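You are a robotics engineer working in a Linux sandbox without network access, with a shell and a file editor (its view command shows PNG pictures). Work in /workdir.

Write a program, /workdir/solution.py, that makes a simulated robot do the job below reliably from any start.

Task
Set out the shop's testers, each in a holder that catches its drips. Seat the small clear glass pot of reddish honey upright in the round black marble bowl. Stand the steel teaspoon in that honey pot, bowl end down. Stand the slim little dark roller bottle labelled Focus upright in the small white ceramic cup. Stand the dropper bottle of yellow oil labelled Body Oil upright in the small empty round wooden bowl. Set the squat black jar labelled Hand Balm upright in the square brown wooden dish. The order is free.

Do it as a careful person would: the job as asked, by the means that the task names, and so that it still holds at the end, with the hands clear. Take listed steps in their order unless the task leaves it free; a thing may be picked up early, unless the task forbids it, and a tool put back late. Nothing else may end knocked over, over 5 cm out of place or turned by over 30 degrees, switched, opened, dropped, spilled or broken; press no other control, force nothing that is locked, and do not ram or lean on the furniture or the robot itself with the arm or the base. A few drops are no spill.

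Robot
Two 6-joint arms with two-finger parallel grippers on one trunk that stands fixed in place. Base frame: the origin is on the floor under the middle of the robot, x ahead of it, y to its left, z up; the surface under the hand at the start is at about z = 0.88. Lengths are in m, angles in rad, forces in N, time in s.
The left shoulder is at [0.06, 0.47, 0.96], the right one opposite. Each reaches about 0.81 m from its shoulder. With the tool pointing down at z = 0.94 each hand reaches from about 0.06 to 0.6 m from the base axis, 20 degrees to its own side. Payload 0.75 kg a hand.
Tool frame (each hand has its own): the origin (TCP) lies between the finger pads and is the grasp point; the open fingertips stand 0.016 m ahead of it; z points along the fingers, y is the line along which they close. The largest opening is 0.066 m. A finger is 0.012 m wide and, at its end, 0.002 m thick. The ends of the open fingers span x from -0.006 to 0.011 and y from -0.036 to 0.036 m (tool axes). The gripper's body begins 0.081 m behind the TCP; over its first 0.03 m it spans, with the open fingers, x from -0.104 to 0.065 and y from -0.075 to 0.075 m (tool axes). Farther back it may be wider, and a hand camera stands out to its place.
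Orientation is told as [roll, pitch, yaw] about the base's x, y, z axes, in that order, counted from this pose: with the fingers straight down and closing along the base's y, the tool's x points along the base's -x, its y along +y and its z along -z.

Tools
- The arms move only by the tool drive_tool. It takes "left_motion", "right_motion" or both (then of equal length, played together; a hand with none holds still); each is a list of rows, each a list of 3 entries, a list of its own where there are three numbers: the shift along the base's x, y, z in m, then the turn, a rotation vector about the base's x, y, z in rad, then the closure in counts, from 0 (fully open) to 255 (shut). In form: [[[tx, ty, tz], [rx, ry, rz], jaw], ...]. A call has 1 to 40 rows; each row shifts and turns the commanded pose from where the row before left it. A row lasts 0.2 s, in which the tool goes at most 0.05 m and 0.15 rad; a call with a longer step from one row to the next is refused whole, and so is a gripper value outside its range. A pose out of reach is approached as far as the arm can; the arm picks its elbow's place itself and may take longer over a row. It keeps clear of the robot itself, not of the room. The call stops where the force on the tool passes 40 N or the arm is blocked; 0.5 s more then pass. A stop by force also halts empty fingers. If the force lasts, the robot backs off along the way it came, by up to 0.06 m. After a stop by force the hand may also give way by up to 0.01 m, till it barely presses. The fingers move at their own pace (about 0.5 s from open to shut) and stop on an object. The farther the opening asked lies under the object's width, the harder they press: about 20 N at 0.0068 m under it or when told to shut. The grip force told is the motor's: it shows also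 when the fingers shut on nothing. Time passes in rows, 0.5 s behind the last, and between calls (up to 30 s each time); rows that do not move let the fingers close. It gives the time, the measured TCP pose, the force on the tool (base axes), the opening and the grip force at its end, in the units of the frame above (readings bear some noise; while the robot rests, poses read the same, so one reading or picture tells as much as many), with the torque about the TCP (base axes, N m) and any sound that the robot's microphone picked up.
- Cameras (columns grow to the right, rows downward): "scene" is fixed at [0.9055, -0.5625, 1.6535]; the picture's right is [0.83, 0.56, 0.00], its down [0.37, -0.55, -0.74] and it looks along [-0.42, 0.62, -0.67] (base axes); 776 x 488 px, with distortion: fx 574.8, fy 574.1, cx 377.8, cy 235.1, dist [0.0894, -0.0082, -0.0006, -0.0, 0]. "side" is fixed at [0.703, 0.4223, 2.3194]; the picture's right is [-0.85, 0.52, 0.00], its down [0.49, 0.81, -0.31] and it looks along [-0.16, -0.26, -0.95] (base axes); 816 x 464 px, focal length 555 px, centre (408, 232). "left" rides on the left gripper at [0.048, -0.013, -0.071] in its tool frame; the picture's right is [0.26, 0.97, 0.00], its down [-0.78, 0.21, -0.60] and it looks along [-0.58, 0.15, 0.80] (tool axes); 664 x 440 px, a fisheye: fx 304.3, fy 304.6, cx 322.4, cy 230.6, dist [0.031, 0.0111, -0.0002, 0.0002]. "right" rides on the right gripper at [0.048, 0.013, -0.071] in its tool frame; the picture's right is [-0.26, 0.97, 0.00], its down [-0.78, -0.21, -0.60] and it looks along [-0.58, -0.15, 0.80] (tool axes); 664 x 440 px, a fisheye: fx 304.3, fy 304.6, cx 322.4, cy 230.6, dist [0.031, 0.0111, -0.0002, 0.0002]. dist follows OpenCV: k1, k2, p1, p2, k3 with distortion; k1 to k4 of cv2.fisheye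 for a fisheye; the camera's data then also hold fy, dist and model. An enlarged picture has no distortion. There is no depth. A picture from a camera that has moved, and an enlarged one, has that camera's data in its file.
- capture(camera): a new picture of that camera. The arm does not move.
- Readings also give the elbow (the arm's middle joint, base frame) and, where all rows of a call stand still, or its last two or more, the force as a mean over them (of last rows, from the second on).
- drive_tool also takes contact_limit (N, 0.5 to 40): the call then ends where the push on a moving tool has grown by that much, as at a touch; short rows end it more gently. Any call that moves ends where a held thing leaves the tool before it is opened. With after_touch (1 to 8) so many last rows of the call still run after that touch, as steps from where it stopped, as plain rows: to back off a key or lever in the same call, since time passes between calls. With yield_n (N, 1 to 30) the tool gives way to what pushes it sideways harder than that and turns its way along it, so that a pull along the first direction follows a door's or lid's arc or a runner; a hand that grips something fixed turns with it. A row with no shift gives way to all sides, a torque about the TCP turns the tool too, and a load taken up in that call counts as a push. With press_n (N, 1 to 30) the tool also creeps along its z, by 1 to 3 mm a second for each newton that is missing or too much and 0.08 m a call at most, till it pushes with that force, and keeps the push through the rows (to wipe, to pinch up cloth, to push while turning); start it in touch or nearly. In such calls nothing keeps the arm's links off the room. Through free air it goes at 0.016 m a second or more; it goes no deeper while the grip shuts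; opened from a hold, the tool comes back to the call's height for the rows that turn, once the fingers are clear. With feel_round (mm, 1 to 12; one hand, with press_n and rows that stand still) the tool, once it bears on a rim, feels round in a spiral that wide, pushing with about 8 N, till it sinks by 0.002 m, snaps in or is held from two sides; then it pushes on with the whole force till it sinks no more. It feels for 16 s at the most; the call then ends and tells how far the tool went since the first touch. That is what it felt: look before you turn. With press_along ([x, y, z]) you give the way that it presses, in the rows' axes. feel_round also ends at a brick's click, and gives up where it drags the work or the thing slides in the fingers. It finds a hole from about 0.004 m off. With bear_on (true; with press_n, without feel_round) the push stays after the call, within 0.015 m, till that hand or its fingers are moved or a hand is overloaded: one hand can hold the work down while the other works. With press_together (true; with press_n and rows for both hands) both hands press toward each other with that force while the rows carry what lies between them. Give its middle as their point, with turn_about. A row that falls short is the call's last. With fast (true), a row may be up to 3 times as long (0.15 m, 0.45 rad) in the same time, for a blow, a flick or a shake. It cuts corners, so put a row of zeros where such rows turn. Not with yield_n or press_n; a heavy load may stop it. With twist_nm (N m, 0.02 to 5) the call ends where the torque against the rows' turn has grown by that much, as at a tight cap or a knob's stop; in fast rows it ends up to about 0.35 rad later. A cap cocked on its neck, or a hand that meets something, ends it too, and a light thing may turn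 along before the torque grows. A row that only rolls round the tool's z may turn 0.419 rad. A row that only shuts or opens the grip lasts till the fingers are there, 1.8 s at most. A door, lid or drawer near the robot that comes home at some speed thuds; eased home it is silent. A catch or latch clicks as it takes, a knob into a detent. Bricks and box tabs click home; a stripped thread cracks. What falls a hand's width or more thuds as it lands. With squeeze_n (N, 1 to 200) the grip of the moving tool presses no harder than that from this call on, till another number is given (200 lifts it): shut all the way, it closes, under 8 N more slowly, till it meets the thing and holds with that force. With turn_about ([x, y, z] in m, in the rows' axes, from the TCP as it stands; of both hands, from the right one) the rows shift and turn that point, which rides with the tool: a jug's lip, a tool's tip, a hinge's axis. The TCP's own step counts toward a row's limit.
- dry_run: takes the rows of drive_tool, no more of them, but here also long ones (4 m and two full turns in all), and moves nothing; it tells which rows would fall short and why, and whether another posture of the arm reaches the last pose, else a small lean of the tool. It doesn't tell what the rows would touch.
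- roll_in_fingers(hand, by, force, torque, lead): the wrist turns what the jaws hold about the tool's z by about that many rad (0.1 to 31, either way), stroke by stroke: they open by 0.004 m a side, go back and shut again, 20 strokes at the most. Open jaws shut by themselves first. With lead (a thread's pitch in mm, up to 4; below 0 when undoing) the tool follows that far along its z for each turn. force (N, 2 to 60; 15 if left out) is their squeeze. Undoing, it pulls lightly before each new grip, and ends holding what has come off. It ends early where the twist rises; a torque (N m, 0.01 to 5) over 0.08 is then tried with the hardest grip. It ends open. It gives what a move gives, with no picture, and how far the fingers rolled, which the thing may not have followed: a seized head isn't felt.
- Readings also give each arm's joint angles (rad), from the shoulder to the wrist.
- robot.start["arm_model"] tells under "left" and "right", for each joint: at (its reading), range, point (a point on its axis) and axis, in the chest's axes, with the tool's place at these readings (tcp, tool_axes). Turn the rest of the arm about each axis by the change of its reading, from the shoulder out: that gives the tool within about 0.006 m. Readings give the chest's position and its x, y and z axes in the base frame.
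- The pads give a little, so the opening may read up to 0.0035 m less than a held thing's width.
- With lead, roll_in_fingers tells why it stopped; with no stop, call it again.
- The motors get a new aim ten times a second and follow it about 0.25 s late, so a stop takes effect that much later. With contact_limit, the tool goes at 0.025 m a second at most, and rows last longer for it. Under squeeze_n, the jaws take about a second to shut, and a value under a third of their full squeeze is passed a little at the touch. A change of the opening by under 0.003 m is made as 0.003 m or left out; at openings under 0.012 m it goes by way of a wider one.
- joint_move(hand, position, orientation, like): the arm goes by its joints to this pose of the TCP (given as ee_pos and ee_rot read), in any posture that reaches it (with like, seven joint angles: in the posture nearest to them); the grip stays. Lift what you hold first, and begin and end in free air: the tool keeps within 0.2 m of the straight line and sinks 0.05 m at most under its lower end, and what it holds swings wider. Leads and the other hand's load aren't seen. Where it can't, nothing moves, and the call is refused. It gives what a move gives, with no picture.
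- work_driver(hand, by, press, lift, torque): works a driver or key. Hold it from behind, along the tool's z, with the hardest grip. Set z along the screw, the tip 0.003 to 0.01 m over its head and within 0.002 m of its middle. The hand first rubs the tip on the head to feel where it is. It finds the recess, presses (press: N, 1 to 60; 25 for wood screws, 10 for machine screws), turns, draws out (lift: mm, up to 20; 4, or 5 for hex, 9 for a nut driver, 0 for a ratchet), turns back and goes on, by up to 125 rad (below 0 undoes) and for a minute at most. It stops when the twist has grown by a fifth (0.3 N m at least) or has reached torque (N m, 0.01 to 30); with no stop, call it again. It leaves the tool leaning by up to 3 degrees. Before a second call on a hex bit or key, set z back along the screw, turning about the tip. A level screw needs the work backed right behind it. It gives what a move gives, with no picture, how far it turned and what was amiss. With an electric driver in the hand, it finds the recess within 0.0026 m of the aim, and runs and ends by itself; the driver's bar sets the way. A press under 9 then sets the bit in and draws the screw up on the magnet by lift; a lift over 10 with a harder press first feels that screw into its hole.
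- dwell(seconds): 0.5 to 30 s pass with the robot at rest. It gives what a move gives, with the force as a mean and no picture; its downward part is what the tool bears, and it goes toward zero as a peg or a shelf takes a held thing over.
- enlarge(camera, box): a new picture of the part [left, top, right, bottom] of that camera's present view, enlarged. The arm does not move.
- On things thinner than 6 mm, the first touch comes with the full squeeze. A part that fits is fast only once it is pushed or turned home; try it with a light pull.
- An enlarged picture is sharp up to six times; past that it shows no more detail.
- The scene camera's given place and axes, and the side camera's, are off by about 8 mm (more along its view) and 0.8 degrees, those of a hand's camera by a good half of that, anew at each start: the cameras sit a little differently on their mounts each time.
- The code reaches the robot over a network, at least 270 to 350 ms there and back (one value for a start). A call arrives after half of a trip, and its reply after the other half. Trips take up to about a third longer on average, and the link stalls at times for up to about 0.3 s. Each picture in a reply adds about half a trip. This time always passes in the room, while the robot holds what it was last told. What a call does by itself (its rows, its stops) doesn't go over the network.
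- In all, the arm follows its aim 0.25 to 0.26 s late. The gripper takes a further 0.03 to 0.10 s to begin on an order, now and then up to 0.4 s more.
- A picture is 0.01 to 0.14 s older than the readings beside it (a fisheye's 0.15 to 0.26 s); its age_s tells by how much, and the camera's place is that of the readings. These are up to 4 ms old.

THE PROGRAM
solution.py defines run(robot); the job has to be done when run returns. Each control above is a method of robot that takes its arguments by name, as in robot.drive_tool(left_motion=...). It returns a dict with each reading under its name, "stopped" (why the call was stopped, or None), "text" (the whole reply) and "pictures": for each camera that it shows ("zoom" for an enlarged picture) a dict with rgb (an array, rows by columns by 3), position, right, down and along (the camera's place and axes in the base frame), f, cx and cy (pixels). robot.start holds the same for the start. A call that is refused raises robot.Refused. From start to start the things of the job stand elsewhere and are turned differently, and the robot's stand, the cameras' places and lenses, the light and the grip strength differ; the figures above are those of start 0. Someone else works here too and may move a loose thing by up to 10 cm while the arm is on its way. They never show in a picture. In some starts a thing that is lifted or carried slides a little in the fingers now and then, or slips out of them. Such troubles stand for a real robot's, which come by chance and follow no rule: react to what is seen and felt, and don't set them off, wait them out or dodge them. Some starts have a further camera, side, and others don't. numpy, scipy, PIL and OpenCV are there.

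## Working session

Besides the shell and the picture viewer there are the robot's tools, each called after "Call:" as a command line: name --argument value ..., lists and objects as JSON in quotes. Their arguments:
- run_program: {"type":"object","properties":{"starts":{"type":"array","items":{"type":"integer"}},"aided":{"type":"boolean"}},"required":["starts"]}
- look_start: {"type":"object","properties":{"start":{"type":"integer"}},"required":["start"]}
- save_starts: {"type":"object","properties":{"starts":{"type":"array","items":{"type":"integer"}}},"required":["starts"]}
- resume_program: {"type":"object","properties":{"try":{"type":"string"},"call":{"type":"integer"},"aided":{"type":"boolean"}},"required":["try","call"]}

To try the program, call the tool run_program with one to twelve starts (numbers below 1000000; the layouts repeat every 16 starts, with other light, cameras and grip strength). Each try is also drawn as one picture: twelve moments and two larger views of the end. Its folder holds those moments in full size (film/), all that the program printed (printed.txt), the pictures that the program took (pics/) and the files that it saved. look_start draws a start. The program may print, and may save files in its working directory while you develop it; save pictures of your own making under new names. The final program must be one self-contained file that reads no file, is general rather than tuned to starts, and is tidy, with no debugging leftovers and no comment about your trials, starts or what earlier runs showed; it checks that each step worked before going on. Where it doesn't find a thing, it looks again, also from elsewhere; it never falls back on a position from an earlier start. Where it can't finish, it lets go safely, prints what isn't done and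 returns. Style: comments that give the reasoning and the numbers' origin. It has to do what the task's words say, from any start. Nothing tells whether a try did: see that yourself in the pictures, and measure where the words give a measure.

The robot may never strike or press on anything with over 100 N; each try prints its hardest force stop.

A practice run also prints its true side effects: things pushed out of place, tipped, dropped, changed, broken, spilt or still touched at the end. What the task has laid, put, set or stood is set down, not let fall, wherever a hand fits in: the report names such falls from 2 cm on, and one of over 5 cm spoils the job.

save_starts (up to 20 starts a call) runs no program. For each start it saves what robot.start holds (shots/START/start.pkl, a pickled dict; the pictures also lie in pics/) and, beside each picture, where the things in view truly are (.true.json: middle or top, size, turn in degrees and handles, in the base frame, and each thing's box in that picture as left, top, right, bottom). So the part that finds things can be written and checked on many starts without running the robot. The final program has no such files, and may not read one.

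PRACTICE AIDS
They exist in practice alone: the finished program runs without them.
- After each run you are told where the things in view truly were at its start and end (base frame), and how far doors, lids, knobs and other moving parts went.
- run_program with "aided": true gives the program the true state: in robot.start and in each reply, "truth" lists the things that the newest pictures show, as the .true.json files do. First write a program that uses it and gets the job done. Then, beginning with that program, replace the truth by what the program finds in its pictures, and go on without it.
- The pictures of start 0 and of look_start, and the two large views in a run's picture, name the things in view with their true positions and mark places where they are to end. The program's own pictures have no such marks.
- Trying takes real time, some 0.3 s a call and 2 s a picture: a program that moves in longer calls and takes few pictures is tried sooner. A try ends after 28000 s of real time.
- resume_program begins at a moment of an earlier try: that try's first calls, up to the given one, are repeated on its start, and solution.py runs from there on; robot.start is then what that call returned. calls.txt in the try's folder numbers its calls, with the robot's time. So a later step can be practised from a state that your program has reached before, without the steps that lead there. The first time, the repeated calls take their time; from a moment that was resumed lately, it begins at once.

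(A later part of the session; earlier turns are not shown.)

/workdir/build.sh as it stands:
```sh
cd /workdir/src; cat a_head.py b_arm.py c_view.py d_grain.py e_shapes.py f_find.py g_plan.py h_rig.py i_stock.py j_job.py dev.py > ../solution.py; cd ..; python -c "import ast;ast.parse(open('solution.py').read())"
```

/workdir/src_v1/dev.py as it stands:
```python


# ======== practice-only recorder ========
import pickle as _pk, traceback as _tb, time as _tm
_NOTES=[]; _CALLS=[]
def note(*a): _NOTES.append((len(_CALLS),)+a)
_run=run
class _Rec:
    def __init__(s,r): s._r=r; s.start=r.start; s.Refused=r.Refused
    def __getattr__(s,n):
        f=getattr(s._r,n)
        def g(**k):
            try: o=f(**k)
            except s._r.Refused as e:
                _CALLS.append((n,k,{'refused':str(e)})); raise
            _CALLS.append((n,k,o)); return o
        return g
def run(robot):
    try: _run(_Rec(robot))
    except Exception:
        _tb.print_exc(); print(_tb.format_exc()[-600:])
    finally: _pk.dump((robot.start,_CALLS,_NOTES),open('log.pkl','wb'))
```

View /workdir/v/sh.png

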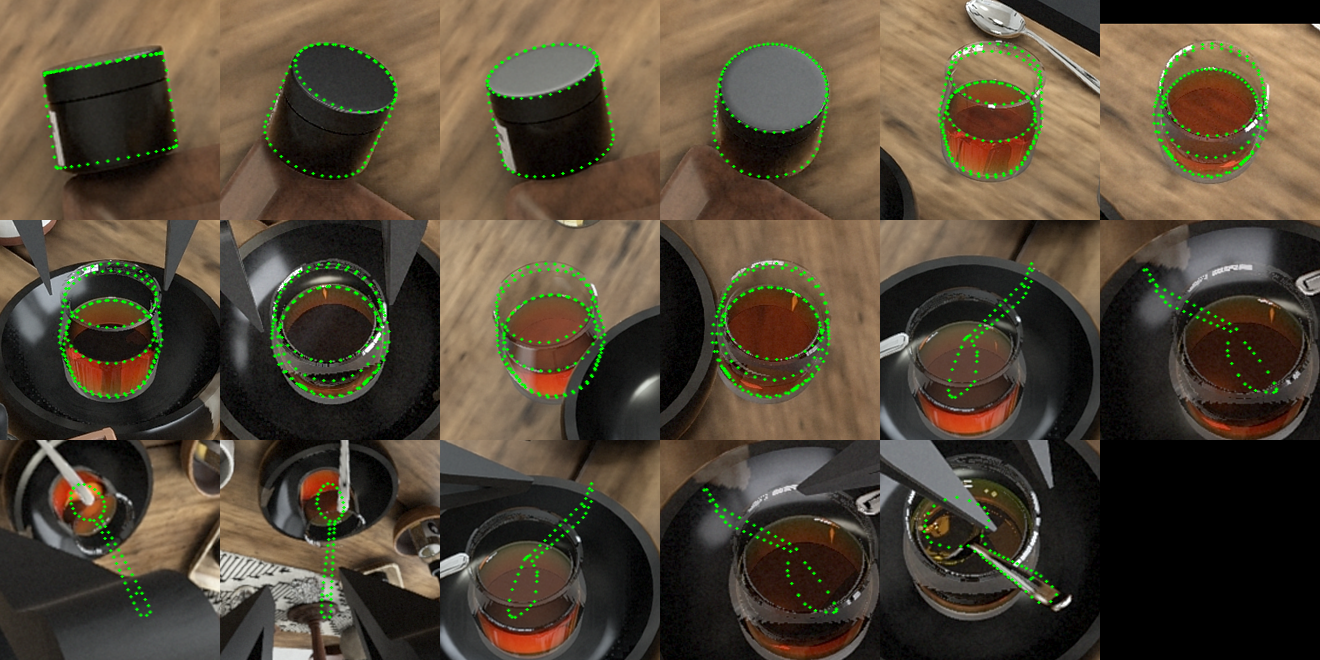

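```bash
cd /workdir && sh build.sh && wc -l solution.py src/*.py && cat src/dev.py && python -c "import ast;ast.parse(open('solution.py').read())"
```

```text
  1771 solution.py
   118 src/a_head.py
   140 src/b_arm.py
   110 src/c_view.py
   206 src/d_grain.py
    27 src/dev.py
    20 src/drop.py
   159 src/e_shapes.py
   213 src/f_find.py
   243 src/g_plan.py
   194 src/h_rig.py
   108 src/i_stock.py
   253 src/j_job.py
  3562 total


# ======== practice-only recorder ========
import pickle as _pk, traceback as _tb, time as _tm
_NOTES=[]; _CALLS=[]; _T={}
def note(*a): _NOTES.append((len(_CALLS),)+a)
_run=run
class _Rec:
    def __init__(s,r): s._r=r; s.start=r.start; s.Refused=r.Refused
    def __getattr__(s,n):
        f=getattr(s._r,n)
        def g(**k):
            t=_tm.time()
            try: o=f(**k)
            except s._r.Refused as e:
                _CALLS.append((n,k,{'refused':str(e)})); raise
            _T[n]=_T.get(n,0)+_tm.time()-t
            _CALLS.append((n,k,o)); return o
        return g
def run(robot):
    t=_tm.time()
    try: _run(_Rec(robot))
    except Exception:
        _tb.print_exc(); print(_tb.format_exc()[-600:])
    finally:
        note('time',{k:round(v) for k,v in _T.items()},round(_tm.time()-t))
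        _pk.dump((robot.start,_CALLS,_NOTES),open('log.pkl','wb'))
```

```bash
cd /workdir && cat src/a_head.py src/b_arm.py src/c_view.py
```

```text
"""Sets out the shop's testers, each in its holder.

The readings of this robot are several degrees off, so the program first calibrates itself on the
grain of the table, which the fixed cameras and the hand cameras all see.  Things are found by
colour and then measured by fitting their known outlines.  Each is moved with a grasp that is
planned for reach and clearance, and is checked in fresh pictures before and after every step.

Lengths are in m and angles in rad unless a table says mm.  A pose is a 4 x 4 matrix.  An "aim" is
(x, y, z, yaw, tilt) of the point between the fingertips, with the closing line kept level: the
fingers lean from straight down by `tilt` toward the direction `yaw`.
"""
from collections import namedtuple
from functools import cached_property, partial

import cv2
import numpy as np
from scipy.ndimage import maximum_filter1d
from scipy.optimize import least_squares
from scipy.spatial import ConvexHull
from scipy.spatial.transform import Rotation

MM = 0.001
DEG = np.pi / 180
TABLE_Z = 0.88                            # from the robot's description; calibration refines it
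WORK_AREA = (0.22, 0.70, -0.56, 0.46)     # x and y limits of what the hands can reach on the table
SIDES = {"left": 1, "right": -1}          # sign of y on each arm's own side


class Trouble(Exception):
    """A step did not work; the caller looks again and retries, or gives the step up."""


# ---------------------------------------------------------------------------------------------
# Geometry
# ---------------------------------------------------------------------------------------------

def pose(rotation=None, place=(0, 0, 0)):
    out = np.eye(4)
    if rotation is not None:
        out[:3, :3] = rotation
    out[:3, 3] = place
    return out


def turn(vector):
    return Rotation.from_rotvec(vector).as_matrix()


def turn_y(angle):
    c, s = np.cos(angle), np.sin(angle)
    return np.array([[c, 0, s], [0, 1, 0], [-s, 0, c]])


def turn_z(angle):
    c, s = np.cos(angle), np.sin(angle)
    return np.array([[c, -s, 0], [s, c, 0], [0, 0, 1]])


def nudged(frame, change):
    """The pose turned about its own origin by change[:3] and shifted by change[3:]."""
    return pose(turn(change[:3]) @ frame[:3, :3], frame[:3, 3] + change[3:])


def apply(frame, points):
    return np.asarray(points) @ frame[:3, :3].T + frame[:3, 3]


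def inverse(frame):
    return pose(frame[:3, :3].T, -frame[:3, :3].T @ frame[:3, 3])


def unit(vectors):
    return vectors / (np.linalg.norm(vectors, axis=-1, keepdims=True) + 1e-12)


def wrap(angle):
    return (angle + np.pi) % (2 * np.pi) - np.pi


def ramp(values, zero, one):
    return np.clip((values - zero) / (one - zero), 0, 1)


def grid(*axes):
    return np.stack(np.meshgrid(*axes, indexing="ij"), -1).reshape(-1, len(axes))


def first(entry):
    return entry[0]


def blur(image, sigma):
    return cv2.GaussianBlur(image, (0, 0), sigma)


def lookup(image, pixels):
    """Bilinear samples of an image at an (n, m, 2) array of pixel places; 0 outside it."""
    pixels = pixels.astype(np.float32)
    return cv2.remap(image, pixels[..., 0], pixels[..., 1], cv2.INTER_LINEAR)


class Solid:
    """A convex body that can hide things; a vessel hides nothing that is seen through its mouth."""

    def __init__(self, points, vessel=False):
        self.points = points
        self.faces = np.unique(ConvexHull(points, qhull_options="QJ").equations.round(4), axis=0)
        self.mouth = (self.faces[:, 2] > 0.99) & vessel

    def hides(self, eye, points):
        near = self.faces[:, :3] @ eye + self.faces[:, 3]
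        far = points @ self.faces[:, :3].T + self.faces[:, 3]
        crossing = near / (near - far + 1e-12)
        enters = np.where(near > 0, np.where(far > 0, 2, crossing), 0)
        leaves = np.where((near <= 0) & (far > 0), crossing, 1).min(1)
        return (enters.max(1) < leaves) & ~(self.mouth[enters.argmax(1)] & (leaves == 1))


# ---------------------------------------------------------------------------------------------
# Arms
# ---------------------------------------------------------------------------------------------

FULL_OPENING = 0.066
# The 10 mm wide fingertips lie 3.5 mm off the tool's axis (measured in the hand cameras).  The
# fingers converge toward their ends, so they pinch just behind these.
PINCH = np.array([3.5, 0, 12]) * MM
# The joints are soft and have friction (waist to wrist, measured with the wrist 0.4 m out).  Each
# rests SAG beyond its command, and moves only once the command leads it by PLAY more.  At the
# shoulder, a change of direction would otherwise cost the hand 15 mm of its way.
SAG = np.array([0, 1.28, 0.2, 0, 0, 0]) * DEG
PLAY = np.array([0.1, 0.88, 0.38, 0.1, 0.2, 0.1]) * DEG


def tool_pose(aim):
    rotation = turn_z(aim[3]) @ turn_y(np.pi - aim[4])
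    return pose(rotation, aim[:3] - rotation @ PINCH)


def at_height(aim, z):
    return np.r_[aim[:2], z, aim[3:]]


def raised(aim, rise):
    return at_height(aim, aim[2] + rise)


def block(xs, ys, zs):
    return grid(xs, ys, zs) * MM


def hand_parts(opening):
    """The gripper as convex pieces in the tool frame: two fingers, rail, motor and camera."""
    # Sections of a finger (mm): its x limits, its y limits from the jaw's face, and its z.
    finger = np.vstack([block((-2, 9), (0, 3), [16]), block((-14, 16), (3, 16), [-20]),
                        block((-22, 24), (5, 27), [-45]), block((-24, 26), (5, 40), [-62])])
    finger += [0, opening / 2, 0]
    return [finger, finger * [1, -1, 1], block((-28, 35), (-75, 75), (-111, -66)),
            block((-40, 65), (-35, 35), (-190, -68)), block((-106, -40), (-25, 25), (-140, -78))]


class Arm:
    """Kinematics and calibration of one arm: waist, shoulder, elbow and a three-joint wrist."""

    def __init__(self, side, start):
        self.side = side
        model = start["arm_model"][side]
        points = np.array(model["point"])
        shoulder, elbow, wrist = points[1], points[3], points[5]
        self.shoulder = shoulder + start["chest position"]
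        self.upper = np.linalg.norm(elbow - shoulder)
        self.fore = np.linalg.norm(wrist - elbow)
        self.hand = np.linalg.norm(model["tcp"] - wrist)
        self.crank = np.arccos((elbow - shoulder)[2] / self.upper) - model["at"][1]
        self.limits = np.array(model["range"])[[0, 1, 3, 4, 5, 6]]
        self.take_readings(start)
        self.jaw = 0
        self.strain = np.zeros(6)             # where the command stands in each play, -1 to 1
        self.given_mount = inverse(self.read) @ given_pose(start["pictures"][side])
        self.mount = self.given_mount         # true place of the camera in the tool frame
        self.offsets = np.zeros(6)            # true joint angles less those that are read
        self.trim = np.eye(4)                 # what the latest picture adds to that model

    def take_readings(self, reply):
        rotation = Rotation.from_euler("xyz", reply[self.side + "_ee_rot"]).as_matrix()
        self.read = pose(rotation @ turn_y(np.pi), reply[self.side + "_ee_pos"])
        self.opening = reply[self.side + "_opening"]

    def chain(self, joints):
        """Elbow, wrist and tool pose at these joint angles."""
        waist, shoulder, elbow, twist, bend, roll = joints
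        plane = turn_z(waist)
        forearm = plane @ turn_y(shoulder + elbow)
        at_elbow = self.shoulder + self.upper * (plane @ turn_y(shoulder + self.crank))[:, 2]
        at_wrist = at_elbow + self.fore * forearm[:, 2]
        rotation = forearm @ turn_z(twist) @ turn_y(bend) @ turn_z(roll)
        return at_elbow, at_wrist, pose(rotation, at_wrist + self.hand * rotation[:, 2])

    def joints(self, tool):
        """Joint angles, elbow up, for a tool pose; one too far gives a nearly straight arm."""
        x, y, z = tool[:3, 3] - self.hand * tool[:3, 2] - self.shoulder
        waist, span = np.arctan2(y, x), np.linalg.norm([x, y, z])
        cosine = (span**2 - self.upper**2 - self.fore**2) / (2 * self.upper * self.fore)
        fold = np.arccos(np.clip(cosine, -1, np.cos(8 * DEG)))
        lean = np.arctan2(np.hypot(x, y), z) - np.arctan2(self.fore * np.sin(fold),
                                                          self.upper + self.fore * np.cos(fold))
        wrist = (turn_z(waist) @ turn_y(lean + fold)).T @ tool[:3, :3]
        return np.array([waist, lean - self.crank, fold + self.crank,
                         np.arctan2(wrist[1, 2], wrist[0, 2]),
                         np.arccos(np.clip(wrist[2, 2], -1, 1)),
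                         np.arctan2(wrist[2, 1], -wrist[2, 0])])

    def command(self, joints, strain):
        """The commanded pose that holds the joints at these readings."""
        reach = np.linalg.norm((self.chain(joints)[1] - self.shoulder)[:2])
        return self.chain(joints + (strain * PLAY - SAG) * [1, reach / 0.4, 1, 1, 1, 1])[2]

    def modelled(self, read):
        return self.chain(self.joints(read) + self.offsets)[2]

    @property
    def tool(self):
        """Where the tool truly is."""
        return self.trim @ self.modelled(self.read)

    def bearing(self, place):
        return np.arctan2(place[1] - self.shoulder[1], place[0] - self.shoulder[0])

    def aim_of(self, tool):
        place = apply(tool, PINCH)
        yaw = np.arctan2(-tool[0, 1], tool[1, 1])
        yaw = self.bearing(place) + wrap(yaw - self.bearing(place))
        return np.r_[place, yaw, np.arctan2(-tool[2, 0], -tool[2, 2])]

    @property
    def aim(self):
        return self.aim_of(self.tool)

    def joints_to_read(self, aim):
        """What the joints read when the hand is truly at this aim."""
        return self.joints(inverse(self.trim) @ tool_pose(aim)) - self.offsets

    def slack(self, aim):
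        """How far the nearest joint stays from its stop or from a singular posture."""
        joints = self.joints_to_read(aim)
        straight_elbow, straight_wrist = joints[2] - self.crank, joints[4]
        return min(*(joints - self.limits[:, 0]), *(self.limits[:, 1] - joints),
                   (straight_elbow - 20 * DEG) / 2, straight_wrist - 10 * DEG,
                   110 * DEG - abs(joints[3]))

    def pieces(self):
        """The whole arm as convex pieces in the base frame; its links are about 0.09 m thick."""
        elbow, wrist, _ = self.chain(self.joints(self.read))
        tool, cube = self.tool, block(*[(-45, 45)] * 3)
        links = [(self.shoulder, elbow), (elbow, wrist), (wrist, apply(tool, [0, 0, -0.17]))]
        return ([apply(tool, part) for part in hand_parts(self.opening)]
                + [np.vstack([a + cube, b + cube]) for a, b in links])


# ---------------------------------------------------------------------------------------------
# Pictures
# ---------------------------------------------------------------------------------------------

USUAL_WOOD = (4.75, 0.24, 0.30)           # the table's tone, for pictures that show none of it


def given_pose(picture):
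    axes = np.array([picture["right"], picture["down"], picture["along"]]).T
    return pose(Rotation.from_matrix(axes).as_matrix(), picture["position"])


class View:
    """A picture, the best known pose of its camera, and the pieces of the robot before it."""

    def __init__(self, picture, camera, robot_pieces=()):
        self.picture = picture
        self.rgb = picture["rgb"]
        self.camera = camera
        self.size = np.array(self.rgb.shape[1::-1])
        self.robot = [Solid(points) for points in robot_pieces]

    def pixels(self, local):
        """Pixel places of points given in the camera's own axes."""
        lens = self.picture
        x, y, z = local[..., 0], local[..., 1], local[..., 2]
        if lens.get("model") == "fisheye":
            radius = np.hypot(x, y) + 1e-9
            angle = np.arctan2(radius, z)
            scale = angle * np.polyval([*lens["dist"][3::-1], 1], angle**2) / radius
        else:
            # The fixed cameras' tangential terms stay under a pixel and are left out.
            scale = 1 / np.maximum(z, 1e-3)
            if "dist" in lens:
                square = np.minimum((x * x + y * y) * scale**2, 2)
                scale = scale * (1 + square * (lens["dist"][0] + square * lens["dist"][1]))
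        return np.stack([lens["f"] * scale * x + lens["cx"],
                         lens.get("fy", lens["f"]) * scale * y + lens["cy"]], -1)

    def project(self, points):
        return self.pixels(apply(inverse(self.camera), points))

    def sample(self, image, points):
        return lookup(image, self.project(points)[None])[0]

    @cached_property
    def framed(self):
        """1 where the picture shows anything; a fisheye's corners are black from 62 degrees on."""
        mask = np.ones(self.rgb.shape[:2], np.float32)
        if self.picture.get("model") == "fisheye":
            rows, columns = np.indices(mask.shape)
            off_axis = np.hypot(columns - self.picture["cx"], rows - self.picture["cy"])
            mask[off_axis > 62 * DEG * self.picture["f"]] = 0
        return mask

    def without(self, bodies):
        """1 where the picture shows anything but the robot and these convex bodies."""
        mask = self.framed.copy()
        for points in [*(piece.points for piece in self.robot), *bodies]:
            pixels = np.clip(self.project(points), -5000, 5000).astype(np.int32)
            cv2.fillConvexPoly(mask, cv2.convexHull(pixels), 0)
        return mask

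    @cached_property
    def tone(self):
        """Log brightness, redness and yellowness; the offset calms the noise of dark pixels."""
        red, green, blue = cv2.split(np.log(blur(self.rgb.astype(np.float32), 0.7) + 12))
        return np.dstack([(red + green + blue) / 3, red - green, green - blue])

    @cached_property
    def wood(self):
        """Mask of the pixels that are coloured like the table under any of the usual lights."""
        bright, red, yellow = cv2.split(self.tone)
        return ((red > 0.045) & (red < 0.5) & (red < 1.6 * yellow + 0.03) & (yellow < 0.7)
                & (bright > np.log(42)))

    @cached_property
    def colours(self):
        """Maps, 0 to 1, of the things' colours, which are judged against the wood's own."""
        table = grid(np.linspace(*WORK_AREA[:2], 9), np.linspace(*WORK_AREA[2:], 9), [TABLE_Z])
        bare = self.wood & (self.without([table]) < self.without([]))     # the floor is beige too
        wood = np.median(self.tone[bare], 0) if bare.mean() > 0.02 else USUAL_WOOD
        bright, red, yellow = cv2.split(self.tone - np.float32(wood))
        dark, grey = ramp(bright, -0.6, -0.9), ramp(red + yellow, -0.12, -0.28)
        honey = ramp(red, 0.15, 0.3)
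        # Shade and sheen change the wood's redness by 0.62 of its yellowness; brown is redder.
        brown = ramp(red - 0.62 * yellow, 0.025, 0.07) * ramp(bright, 0, -0.25) * (1 - honey)
        return {"black": np.maximum(dark, grey * ramp(bright, 0.2, -0.2)),
                "white": grey * ramp(bright, -0.4, 0), "grey": np.maximum(dark, grey),
                "honey": honey, "brown": brown,
                "table": (1 - dark) * (1 - honey) * ramp(red + yellow, -0.24, -0.12)}

    @cached_property
    def edges(self):
        """Edge strength by doubled direction, (cos, sin), blurred widely and narrowly.

        It is taken against its surroundings, so that faint glass counts beside black plastic.
        """
        fields = []
        for sigma in (2.2, 0.7):
            image = blur(self.tone, sigma) * np.float32([1, 2, 2])
            dx, dy = (cv2.Sobel(image, -1, *order, scale=(sigma + 0.5) / 8)
                      for order in ((1, 0), (0, 1)))
            xx, yy, xy = (dx * dx).sum(-1), (dy * dy).sum(-1), (dx * dy).sum(-1)
            strength = np.sqrt(xx + yy) + 1e-4
            scale = 1 / strength / (blur(strength, 2 * sigma + 2) + 0.04)
            fields.append(np.dstack([(xx - yy) * scale, 2 * xy * scale]))
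        return fields
```

Call:
run_program --starts '[18,19,20,21,22,23]'

```text
start 18: the program ran to its end; ended at 684 s after 424 calls; force stops 0; side effects: none; picture: runs/010_start18/film.png
truly, at the start (base frame, m): glass honey pot middle [0.317, 0.05, 0.914], turned -112.0 degrees; black marble bowl top [0.476, 0.011, 0.899], turned -99.0 degrees; roller bottle middle [0.33, -0.12, 0.909], turned -90.0 degrees; cup top [0.449, -0.163, 0.885], turned 17.0 degrees; dropper bottle middle [0.34, 0.13, 0.923], turned -90.0 degrees; small bowl top [0.444, 0.217, 0.887], turned 35.0 degrees; hand balm jar middle [0.31, -0.23, 0.899], turned -90.0 degrees; square wooden dish top [0.373, -0.374, 0.886], turned -91.0 degrees; teaspoon middle [0.306, -0.065, 0.887], turned 177.0 degrees; honey pot top [0.317, 0.05, 0.885], turned -112.0 degrees; carved pedestal tray middle [0.811, 0.241, 0.984], turned -120.0 degrees; dropper cap middle [0.34, 0.13, 0.944], turned -90.0 degrees; salve jar lid middle [0.31, -0.23, 0.915], turned -90.0 degrees; small black cap middle [0.33, -0.12, 0.94], turned -90.0 degrees; white ceramic cup middle [0.449, -0.163, 0.9], turned 17.0 degrees; square wooden dish middle [0.373, -0.374, 0.89], turned -91.0 degrees
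truly, at the end (base frame, m): glass honey pot middle [0.473, 0.007, 0.933], turned -127.0 degrees; black marble bowl top [0.476, 0.011, 0.899], turned -99.0 degrees; roller bottle middle [0.45, -0.164, 0.914], turned -123.0 degrees; cup top [0.449, -0.163, 0.885], turned 17.0 degrees; dropper bottle middle [0.444, 0.218, 0.93], turned -71.0 degrees; small bowl top [0.444, 0.217, 0.887], turned 35.0 degrees; hand balm jar middle [0.373, -0.374, 0.905], turned -116.0 degrees; square wooden dish top [0.373, -0.374, 0.886], turned -91.0 degrees; teaspoon middle [0.49, 0.019, 0.959], turned -146.0 degrees; honey pot top [0.473, 0.007, 0.904], turned -127.0 degrees; carved pedestal tray middle [0.811, 0.241, 0.984], turned -120.0 degrees; dropper cap middle [0.444, 0.218, 0.951], turned -71.0 degrees; salve jar lid middle [0.373, -0.374, 0.921], turned -116.0 degrees; small black cap middle [0.45, -0.164, 0.945], turned -123.0 degrees; square wooden dish middle [0.373, -0.374, 0.89], turned -91.0 degrees; small wooden bowl middle [0.444, 0.217, 0.901], turned 35.0 degrees
All five testers stand in their holders.

start 19: the program ran to its end; ended at 672 s after 430 calls; force stops 0; side effects: none; picture: runs/010_start19/film.png
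truly, at the start (base frame, m): glass honey pot middle [0.334, -0.022, 0.914], turned 86.0 degrees; black marble bowl top [0.512, -0.008, 0.899], turned -10.0 degrees; roller bottle middle [0.33, -0.17, 0.909], turned -90.0 degrees; cup top [0.455, -0.22, 0.885], turned 152.0 degrees; dropper bottle middle [0.34, 0.08, 0.923], turned -90.0 degrees; small bowl top [0.429, 0.17, 0.887], turned -83.0 degrees; hand balm jar middle [0.31, -0.28, 0.899], turned -90.0 degrees; square wooden dish top [0.482, -0.333, 0.886], turned -104.0 degrees; teaspoon middle [0.316, -0.111, 0.887], turned 161.0 degrees; honey pot top [0.334, -0.022, 0.885], turned 86.0 degrees; carved pedestal tray middle [0.811, 0.191, 0.984], turned -120.0 degrees; dropper cap middle [0.34, 0.08, 0.944], turned -90.0 degrees; salve jar lid middle [0.31, -0.28, 0.915], turned -90.0 degrees; small black cap middle [0.33, -0.17, 0.94], turned -90.0 degrees; small wooden bowl middle [0.429, 0.17, 0.901], turned -83.0 degrees; black marble bowl middle [0.512, -0.008, 0.902], turned -10.0 degrees
truly, at the end (base frame, m): glass honey pot middle [0.509, -0.012, 0.933], turned 73.0 degrees; black marble bowl top [0.512, -0.008, 0.899], turned -10.0 degrees; roller bottle middle [0.455, -0.22, 0.914], turned -125.0 degrees; cup top [0.455, -0.22, 0.885], turned 152.0 degrees; dropper bottle middle [0.43, 0.17, 0.93], turned -74.0 degrees; small bowl top [0.429, 0.17, 0.887], turned -83.0 degrees; hand balm jar middle [0.48, -0.334, 0.905], turned -109.0 degrees; square wooden dish top [0.482, -0.333, 0.886], turned -104.0 degrees; teaspoon middle [0.523, 0.004, 0.959], turned -135.0 degrees; honey pot top [0.509, -0.012, 0.904], turned 73.0 degrees; carved pedestal tray middle [0.811, 0.191, 0.984], turned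 -120.0 degrees; dropper cap middle [0.43, 0.17, 0.951], turned -74.0 degrees; small black cap middle [0.455, -0.22, 0.945], turned -125.0 degrees; small wooden bowl middle [0.429, 0.17, 0.901], turned -83.0 degrees; white ceramic cup middle [0.455, -0.22, 0.9], turned 152.0 degrees; salve jar lid middle [0.48, -0.334, 0.921], turned -109.0 degrees
All five testers stand in their holders.

start 20: the program ran to its end; ended at 920 s after 528 calls; force stops 0; side effects: none; picture: runs/010_start20/film.png
truly, at the start (base frame, m): glass honey pot middle [0.364, 0.015, 0.914], turned 52.0 degrees; black marble bowl top [0.512, 0.056, 0.899], turned 69.0 degrees; roller bottle middle [0.33, -0.12, 0.909], turned -90.0 degrees; cup top [0.417, -0.146, 0.885], turned 96.0 degrees; dropper bottle middle [0.34, 0.13, 0.923], turned -90.0 degrees; small bowl top [0.385, 0.236, 0.887], turned -34.0 degrees; hand balm jar middle [0.31, -0.23, 0.899], turned -90.0 degrees; square wooden dish top [0.468, -0.35, 0.886], turned -11.0 degrees; teaspoon middle [0.271, -0.04, 0.887], turned -108.0 degrees; honey pot top [0.364, 0.015, 0.885], turned 52.0 degrees; carved pedestal tray middle [0.811, 0.241, 0.984], turned -120.0 degrees; dropper cap middle [0.34, 0.13, 0.944], turned -90.0 degrees; small black cap middle [0.33, -0.12, 0.94], turned -90.0 degrees; salve jar lid middle [0.31, -0.23, 0.915], turned -90.0 degrees; white ceramic cup middle [0.417, -0.146, 0.9], turned 96.0 degrees; small wooden bowl middle [0.385, 0.236, 0.901], turned -34.0 degrees
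truly, at the end (base frame, m): glass honey pot middle [0.512, 0.057, 0.933], turned 15.0 degrees; black marble bowl top [0.512, 0.056, 0.899], turned 69.0 degrees; roller bottle middle [0.418, -0.145, 0.914], turned -101.0 degrees; cup top [0.417, -0.146, 0.885], turned 96.0 degrees; dropper bottle middle [0.383, 0.237, 0.93], turned -56.0 degrees; small bowl top [0.385, 0.236, 0.887], turned -34.0 degrees; hand balm jar middle [0.467, -0.35, 0.905], turned -117.0 degrees; square wooden dish top [0.468, -0.35, 0.886], turned -11.0 degrees; teaspoon middle [0.526, 0.042, 0.959], turned 137.0 degrees; honey pot top [0.512, 0.057, 0.904], turned 15.0 degrees; carved pedestal tray middle [0.811, 0.241, 0.984], turned -120.0 degrees; dropper cap middle [0.383, 0.237, 0.951], turned -56.0 degrees; small wooden bowl middle [0.385, 0.236, 0.901], turned -34.0 degrees; small black cap middle [0.418, -0.145, 0.945], turned -101.0 degrees; white ceramic cup middle [0.417, -0.146, 0.9], turned 96.0 degrees; salve jar lid middle [0.467, -0.35, 0.921], turned -117.0 degrees
truly, parts that move: right pine drawer slides from 0 (shut) to 100 (open) mm: 90 at the start, 90 to 90 on the way, 90 at the end
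Looking again: the teaspoon does not hang in the fingers as it should.
All five testers stand in their holders.

start 21: the program ran to its end; ended at 703 s after 427 calls; force stops 0; side effects: none; picture: runs/010_start21/film.png
truly, at the start (base frame, m): glass honey pot middle [0.337, 0.05, 0.914], turned -22.0 degrees; black marble bowl top [0.493, 0.047, 0.899], turned 43.0 degrees; roller bottle middle [0.33, -0.12, 0.909], turned -90.0 degrees; cup top [0.464, -0.153, 0.885], turned 8.0 degrees; dropper bottle middle [0.34, 0.13, 0.923], turned -90.0 degrees; small bowl top [0.378, 0.251, 0.887], turned 22.0 degrees; hand balm jar middle [0.31, -0.23, 0.899], turned -90.0 degrees; square wooden dish top [0.428, -0.275, 0.886], turned -55.0 degrees; teaspoon middle [0.261, -0.023, 0.887], turned 95.0 degrees; honey pot top [0.337, 0.05, 0.885], turned -22.0 degrees; carved pedestal tray middle [0.811, 0.241, 0.984], turned -120.0 degrees; dropper cap middle [0.34, 0.13, 0.944], turned -90.0 degrees; small black cap middle [0.33, -0.12, 0.94], turned -90.0 degrees; salve jar lid middle [0.31, -0.23, 0.915], turned -90.0 degrees; small wooden bowl middle [0.378, 0.251, 0.901], turned 22.0 degrees; white ceramic cup middle [0.464, -0.153, 0.9], turned 8.0 degrees
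truly, at the end (base frame, m): glass honey pot middle [0.491, 0.049, 0.933], turned -100.0 degrees; black marble bowl top [0.493, 0.047, 0.899], turned 43.0 degrees; roller bottle middle [0.465, -0.154, 0.914], turned -105.0 degrees; cup top [0.464, -0.153, 0.885], turned 8.0 degrees; dropper bottle middle [0.377, 0.251, 0.93], turned -74.0 degrees; small bowl top [0.378, 0.251, 0.887], turned 22.0 degrees; hand balm jar middle [0.429, -0.276, 0.905], turned -106.0 degrees; square wooden dish top [0.428, -0.275, 0.886], turned -55.0 degrees; teaspoon middle [0.493, 0.028, 0.959], turned 104.0 degrees; honey pot top [0.491, 0.049, 0.904], turned -100.0 degrees; carved pedestal tray middle [0.811, 0.241, 0.984], turned -120.0 degrees; dropper cap middle [0.377, 0.251, 0.951], turned -74.0 degrees; small wooden bowl middle [0.378, 0.251, 0.901], turned 22.0 degrees; salve jar lid middle [0.429, -0.276, 0.921], turned -106.0 degrees; small black cap middle [0.465, -0.154, 0.945], turned -105.0 degrees; square wooden dish middle [0.428, -0.275, 0.89], turned -55.0 degrees
All five testers stand in their holders.

start 22: the program ran to its end; ended at 684 s after 420 calls; force stops 0; side effects: none; picture: runs/010_start22/film.png
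truly, at the start (base frame, m): glass honey pot middle [0.362, 0.04, 0.914], turned -134.0 degrees; black marble bowl top [0.513, 0.009, 0.899], turned 165.0 degrees; roller bottle middle [0.33, -0.12, 0.909], turned -90.0 degrees; cup top [0.439, -0.158, 0.885], turned -6.0 degrees; dropper bottle middle [0.34, 0.13, 0.923], turned -90.0 degrees; small bowl top [0.429, 0.263, 0.887], turned -58.0 degrees; hand balm jar middle [0.31, -0.23, 0.899], turned -90.0 degrees; square wooden dish top [0.398, -0.392, 0.886], turned -97.0 degrees; teaspoon middle [0.269, 0.018, 0.887], turned -92.0 degrees; honey pot top [0.362, 0.04, 0.885], turned -134.0 degrees; carved pedestal tray middle [0.811, 0.241, 0.984], turned -120.0 degrees; dropper cap middle [0.34, 0.13, 0.944], turned -90.0 degrees; small black cap middle [0.33, -0.12, 0.94], turned -90.0 degrees; salve jar lid middle [0.31, -0.23, 0.915], turned -90.0 degrees; white ceramic cup middle [0.439, -0.158, 0.9], turned -6.0 degrees; small wooden bowl middle [0.429, 0.263, 0.901], turned -58.0 degrees
truly, at the end (base frame, m): glass honey pot middle [0.513, 0.009, 0.933], turned -146.0 degrees; black marble bowl top [0.513, 0.009, 0.899], turned 165.0 degrees; roller bottle middle [0.439, -0.158, 0.914], turned -103.0 degrees; cup top [0.439, -0.158, 0.885], turned -6.0 degrees; dropper bottle middle [0.429, 0.263, 0.93], turned -69.0 degrees; small bowl top [0.429, 0.263, 0.887], turned -58.0 degrees; hand balm jar middle [0.398, -0.393, 0.905], turned -121.0 degrees; square wooden dish top [0.398, -0.392, 0.886], turned -97.0 degrees; teaspoon middle [0.529, -0.005, 0.959], turned 137.0 degrees; honey pot top [0.513, 0.009, 0.904], turned -146.0 degrees; carved pedestal tray middle [0.811, 0.241, 0.984],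 turned -120.0 degrees; dropper cap middle [0.429, 0.263, 0.951], turned -69.0 degrees; small black cap middle [0.439, -0.158, 0.945], turned -103.0 degrees; small wooden bowl middle [0.429, 0.263, 0.901], turned -58.0 degrees; salve jar lid middle [0.398, -0.393, 0.921], turned -121.0 degrees; white ceramic cup middle [0.439, -0.158, 0.9], turned -6.0 degrees
All five testers stand in their holders.

start 23: the program ran to its end; ended at 698 s after 437 calls; force stops 0; side effects: none; picture: runs/010_start23/film.png
truly, at the start (base frame, m): glass honey pot middle [0.359, 0.029, 0.914], turned 50.0 degrees; black marble bowl top [0.499, 0.064, 0.899], turned 100.0 degrees; roller bottle middle [0.33, -0.12, 0.909], turned -90.0 degrees; cup top [0.469, -0.127, 0.885], turned -179.0 degrees; dropper bottle middle [0.34, 0.13, 0.923], turned -90.0 degrees; small bowl top [0.412, 0.272, 0.887], turned -153.0 degrees; hand balm jar middle [0.31, -0.23, 0.899], turned -90.0 degrees; square wooden dish top [0.469, -0.258, 0.886], turned 143.0 degrees; teaspoon middle [0.278, -0.048, 0.887], turned 80.0 degrees; honey pot top [0.359, 0.029, 0.885], turned 50.0 degrees; carved pedestal tray middle [0.811, 0.241, 0.984], turned -120.0 degrees; small black cap middle [0.33, -0.12, 0.94], turned -90.0 degrees; dropper cap middle [0.34, 0.13, 0.944], turned -90.0 degrees; salve jar lid middle [0.31, -0.23, 0.915], turned -90.0 degrees; white ceramic cup middle [0.469, -0.127, 0.9], turned -179.0 degrees; square wooden dish middle [0.469, -0.258, 0.89], turned 143.0 degrees
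truly, at the end (base frame, m): glass honey pot middle [0.499, 0.064, 0.933], turned -8.0 degrees; black marble bowl top [0.499, 0.064, 0.899], turned 100.0 degrees; roller bottle middle [0.469, -0.127, 0.914], turned -108.0 degrees; cup top [0.469, -0.127, 0.885], turned -179.0 degrees; dropper bottle middle [0.411, 0.272, 0.93], turned -67.0 degrees; small bowl top [0.412, 0.272, 0.887], turned -153.0 degrees; hand balm jar middle [0.468, -0.259, 0.905], turned -106.0 degrees; square wooden dish top [0.469, -0.258, 0.886], turned 143.0 degrees; teaspoon middle [0.517, 0.075, 0.959], turned -144.0 degrees; honey pot top [0.499, 0.064, 0.904], turned -8.0 degrees; carved pedestal tray middle [0.811, 0.241, 0.984], turned -120.0 degrees; dropper cap middle [0.411, 0.272, 0.951], turned -67.0 degrees; small wooden bowl middle [0.412, 0.272, 0.901], turned -153.0 degrees; small black cap middle [0.469, -0.127, 0.945], turned -108.0 degrees; salve jar lid middle [0.468, -0.259, 0.921], turned -106.0 degrees; white ceramic cup middle [0.469, -0.127, 0.9], turned -179.0 degrees
All five testers stand in their holders.
```

```bash
cd /workdir && python sm.py 010 2>&1 | tail -60
```

```text
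010_start18 True shots 9  mar104 cup120 woo83 dis66 pot73 jar105 dro79 rol106 spo105
  36 pot r 58.3 q99 q90 q90 q96 sink 0.8 Fpot[1.06]
  109 jar r 45.4 q86 q74 q84 q83 sink 0.8 Fjar[1.09]
  181 rol r 17.5 q93 q83 q78 q69 sink 1.4 Frol[0.93]
  250 dro l 40.2 q69 q81 q88 q90 sink -0.2 Fdro[1.03]
  326 spo r 6.7 q81 q35 q32 q44 q38 sink -4.9 Fspo[0.29, 0.09, 0.73]
  max err [2. 3. 9.] trim fails 0 max trim 2.7
010_start19 True shots 10  mar99 cup126 woo78 dis67 pot88 jar111 dro85 rol115 spo114
  36 pot r 59.7 q94 q90 q98 q99 sink 0.0 Fpot[1.0]
  107 jar r 44.5 q99 q97 q89 q88 sink 0.4 Fjar[1.12]
  183 rol r 16.8 q83 q80 q79 q59 sink 1.2 Frol[0.9]
  252 dro l 39.4 q78 q85 q99 q99 sink 0.4 Fdro[1.05]
  332 spo r 6.2 q73 q60 q52 q51 q54 sink -5.4 Fspo[0.29, 0.16, 0.78]
  max err [3. 3. 8.] trim fails 0 max trim 1.5
010_start20 True shots 10  mar95 cup126 woo76 dis65 pot78 jar96 dro72 rol112 spo100
  36 pot l 60.2 q85 q84 q89 q87 sink 0.9 Fpot[1.05]
  104 jar r 45.2 q83 q74 q72 q75 sink 0.5 Fjar[1.16]
  182 rol r [206 moved spoon 0.85] 18.0 q84 q95 q90 q68 sink -0.6 Frol[0.9]
  251 dro l 37.6 q79 q74 q82 q80 sink 0.6 Fdro[1.06]
  328 spo l 6.6 q63 q16 q16 !!381 the teaspoon does not hang in the fingers as it should q31(@385 o6.6 s6 r3) q52 q58(@398 o6.6 s6 r-0) q65 sink 2.0 Fspo[1.4, 0.29]LOOSE
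  434 spo l 7.0 q97 q28 q28(@490 o6.8 s4 r6) q20 q20 sink 1.5 Fspo[0.23, 0.17, 0.7]
  max err [3. 3. 7.] trim fails 0 max trim 2.5
010_start21 True shots 10  mar97 cup125 woo78 dis73 pot73 jar110 dro79 rol119 spo108
  36 pot l 60.8 q81 q89 q97 q90 sink 3.3 Fpot[1.1]
  109 jar r 45.2 q107 q88 q92 sink 1.0 Fjar[1.24]
  189 rol r 17.9 q84 q77 q80 q69 sink 1.4 Frol[0.99]
  258 dro l 39.8 q75 q87 q86 q85 sink 0.3 Fdro[0.98]
  338 spo l 6.6 q76 q39 q47 q34 q25 sink -7.5 Fspo[0.34, 0.2, 0.65]
  max err [3. 3. 6.] trim fails 0 max trim 2.6
010_start22 True shots 10  mar103 cup125 woo84 dis71 pot75 jar109 dro81 rol113 spo107
  36 pot r 60.7 q102 q86 q88 q84 sink 1.3 Fpot[1.0]
  105 jar r 45.1 q84 q78 q79 q83 sink 0.3 Fjar[1.1]
  179 rol r 18.1 q92 q90 q87 q78 sink -0.3 Frol[0.96]
  251 dro l 40.0 q69 q86 q91 q96 sink -0.1 Fdro[1.02]
  329 spo l 6.3 q89 q46(@377 o6.3 s4 r3) q38 q40 q31 sink 0.4 Fspo[0.24, 0.22, 0.67]
  max err [2. 2. 8.] trim fails 0 max trim 1.8
010_start23 True shots 8  mar68 cup92 woo76 dis53 pot76 jar92 dro71 rol80 spo94
  36 pot l 57.3 q97 q89 q93 q92 sink -0.4 Fpot[1.07]
  105 jar r 45.2 q88 q85 q82 q83 sink 0.9 Fjar[0.97]
  182 rol r 17.9 q88 q70 q71 q63 sink 0.8 Frol[0.84]
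  255 dro l 39.8 q76 q92 q101 q95 sink 1.3 Fdro[0.95]
  333 spo r 6.2 q92(@379 o6.2 s1 r-4) q26 q25 q25 q20 q19 sink 1.8 Fspo[0.19, 0.55]
  max err [4. 4. 6.] trim fails 2 max trim 7.5
```

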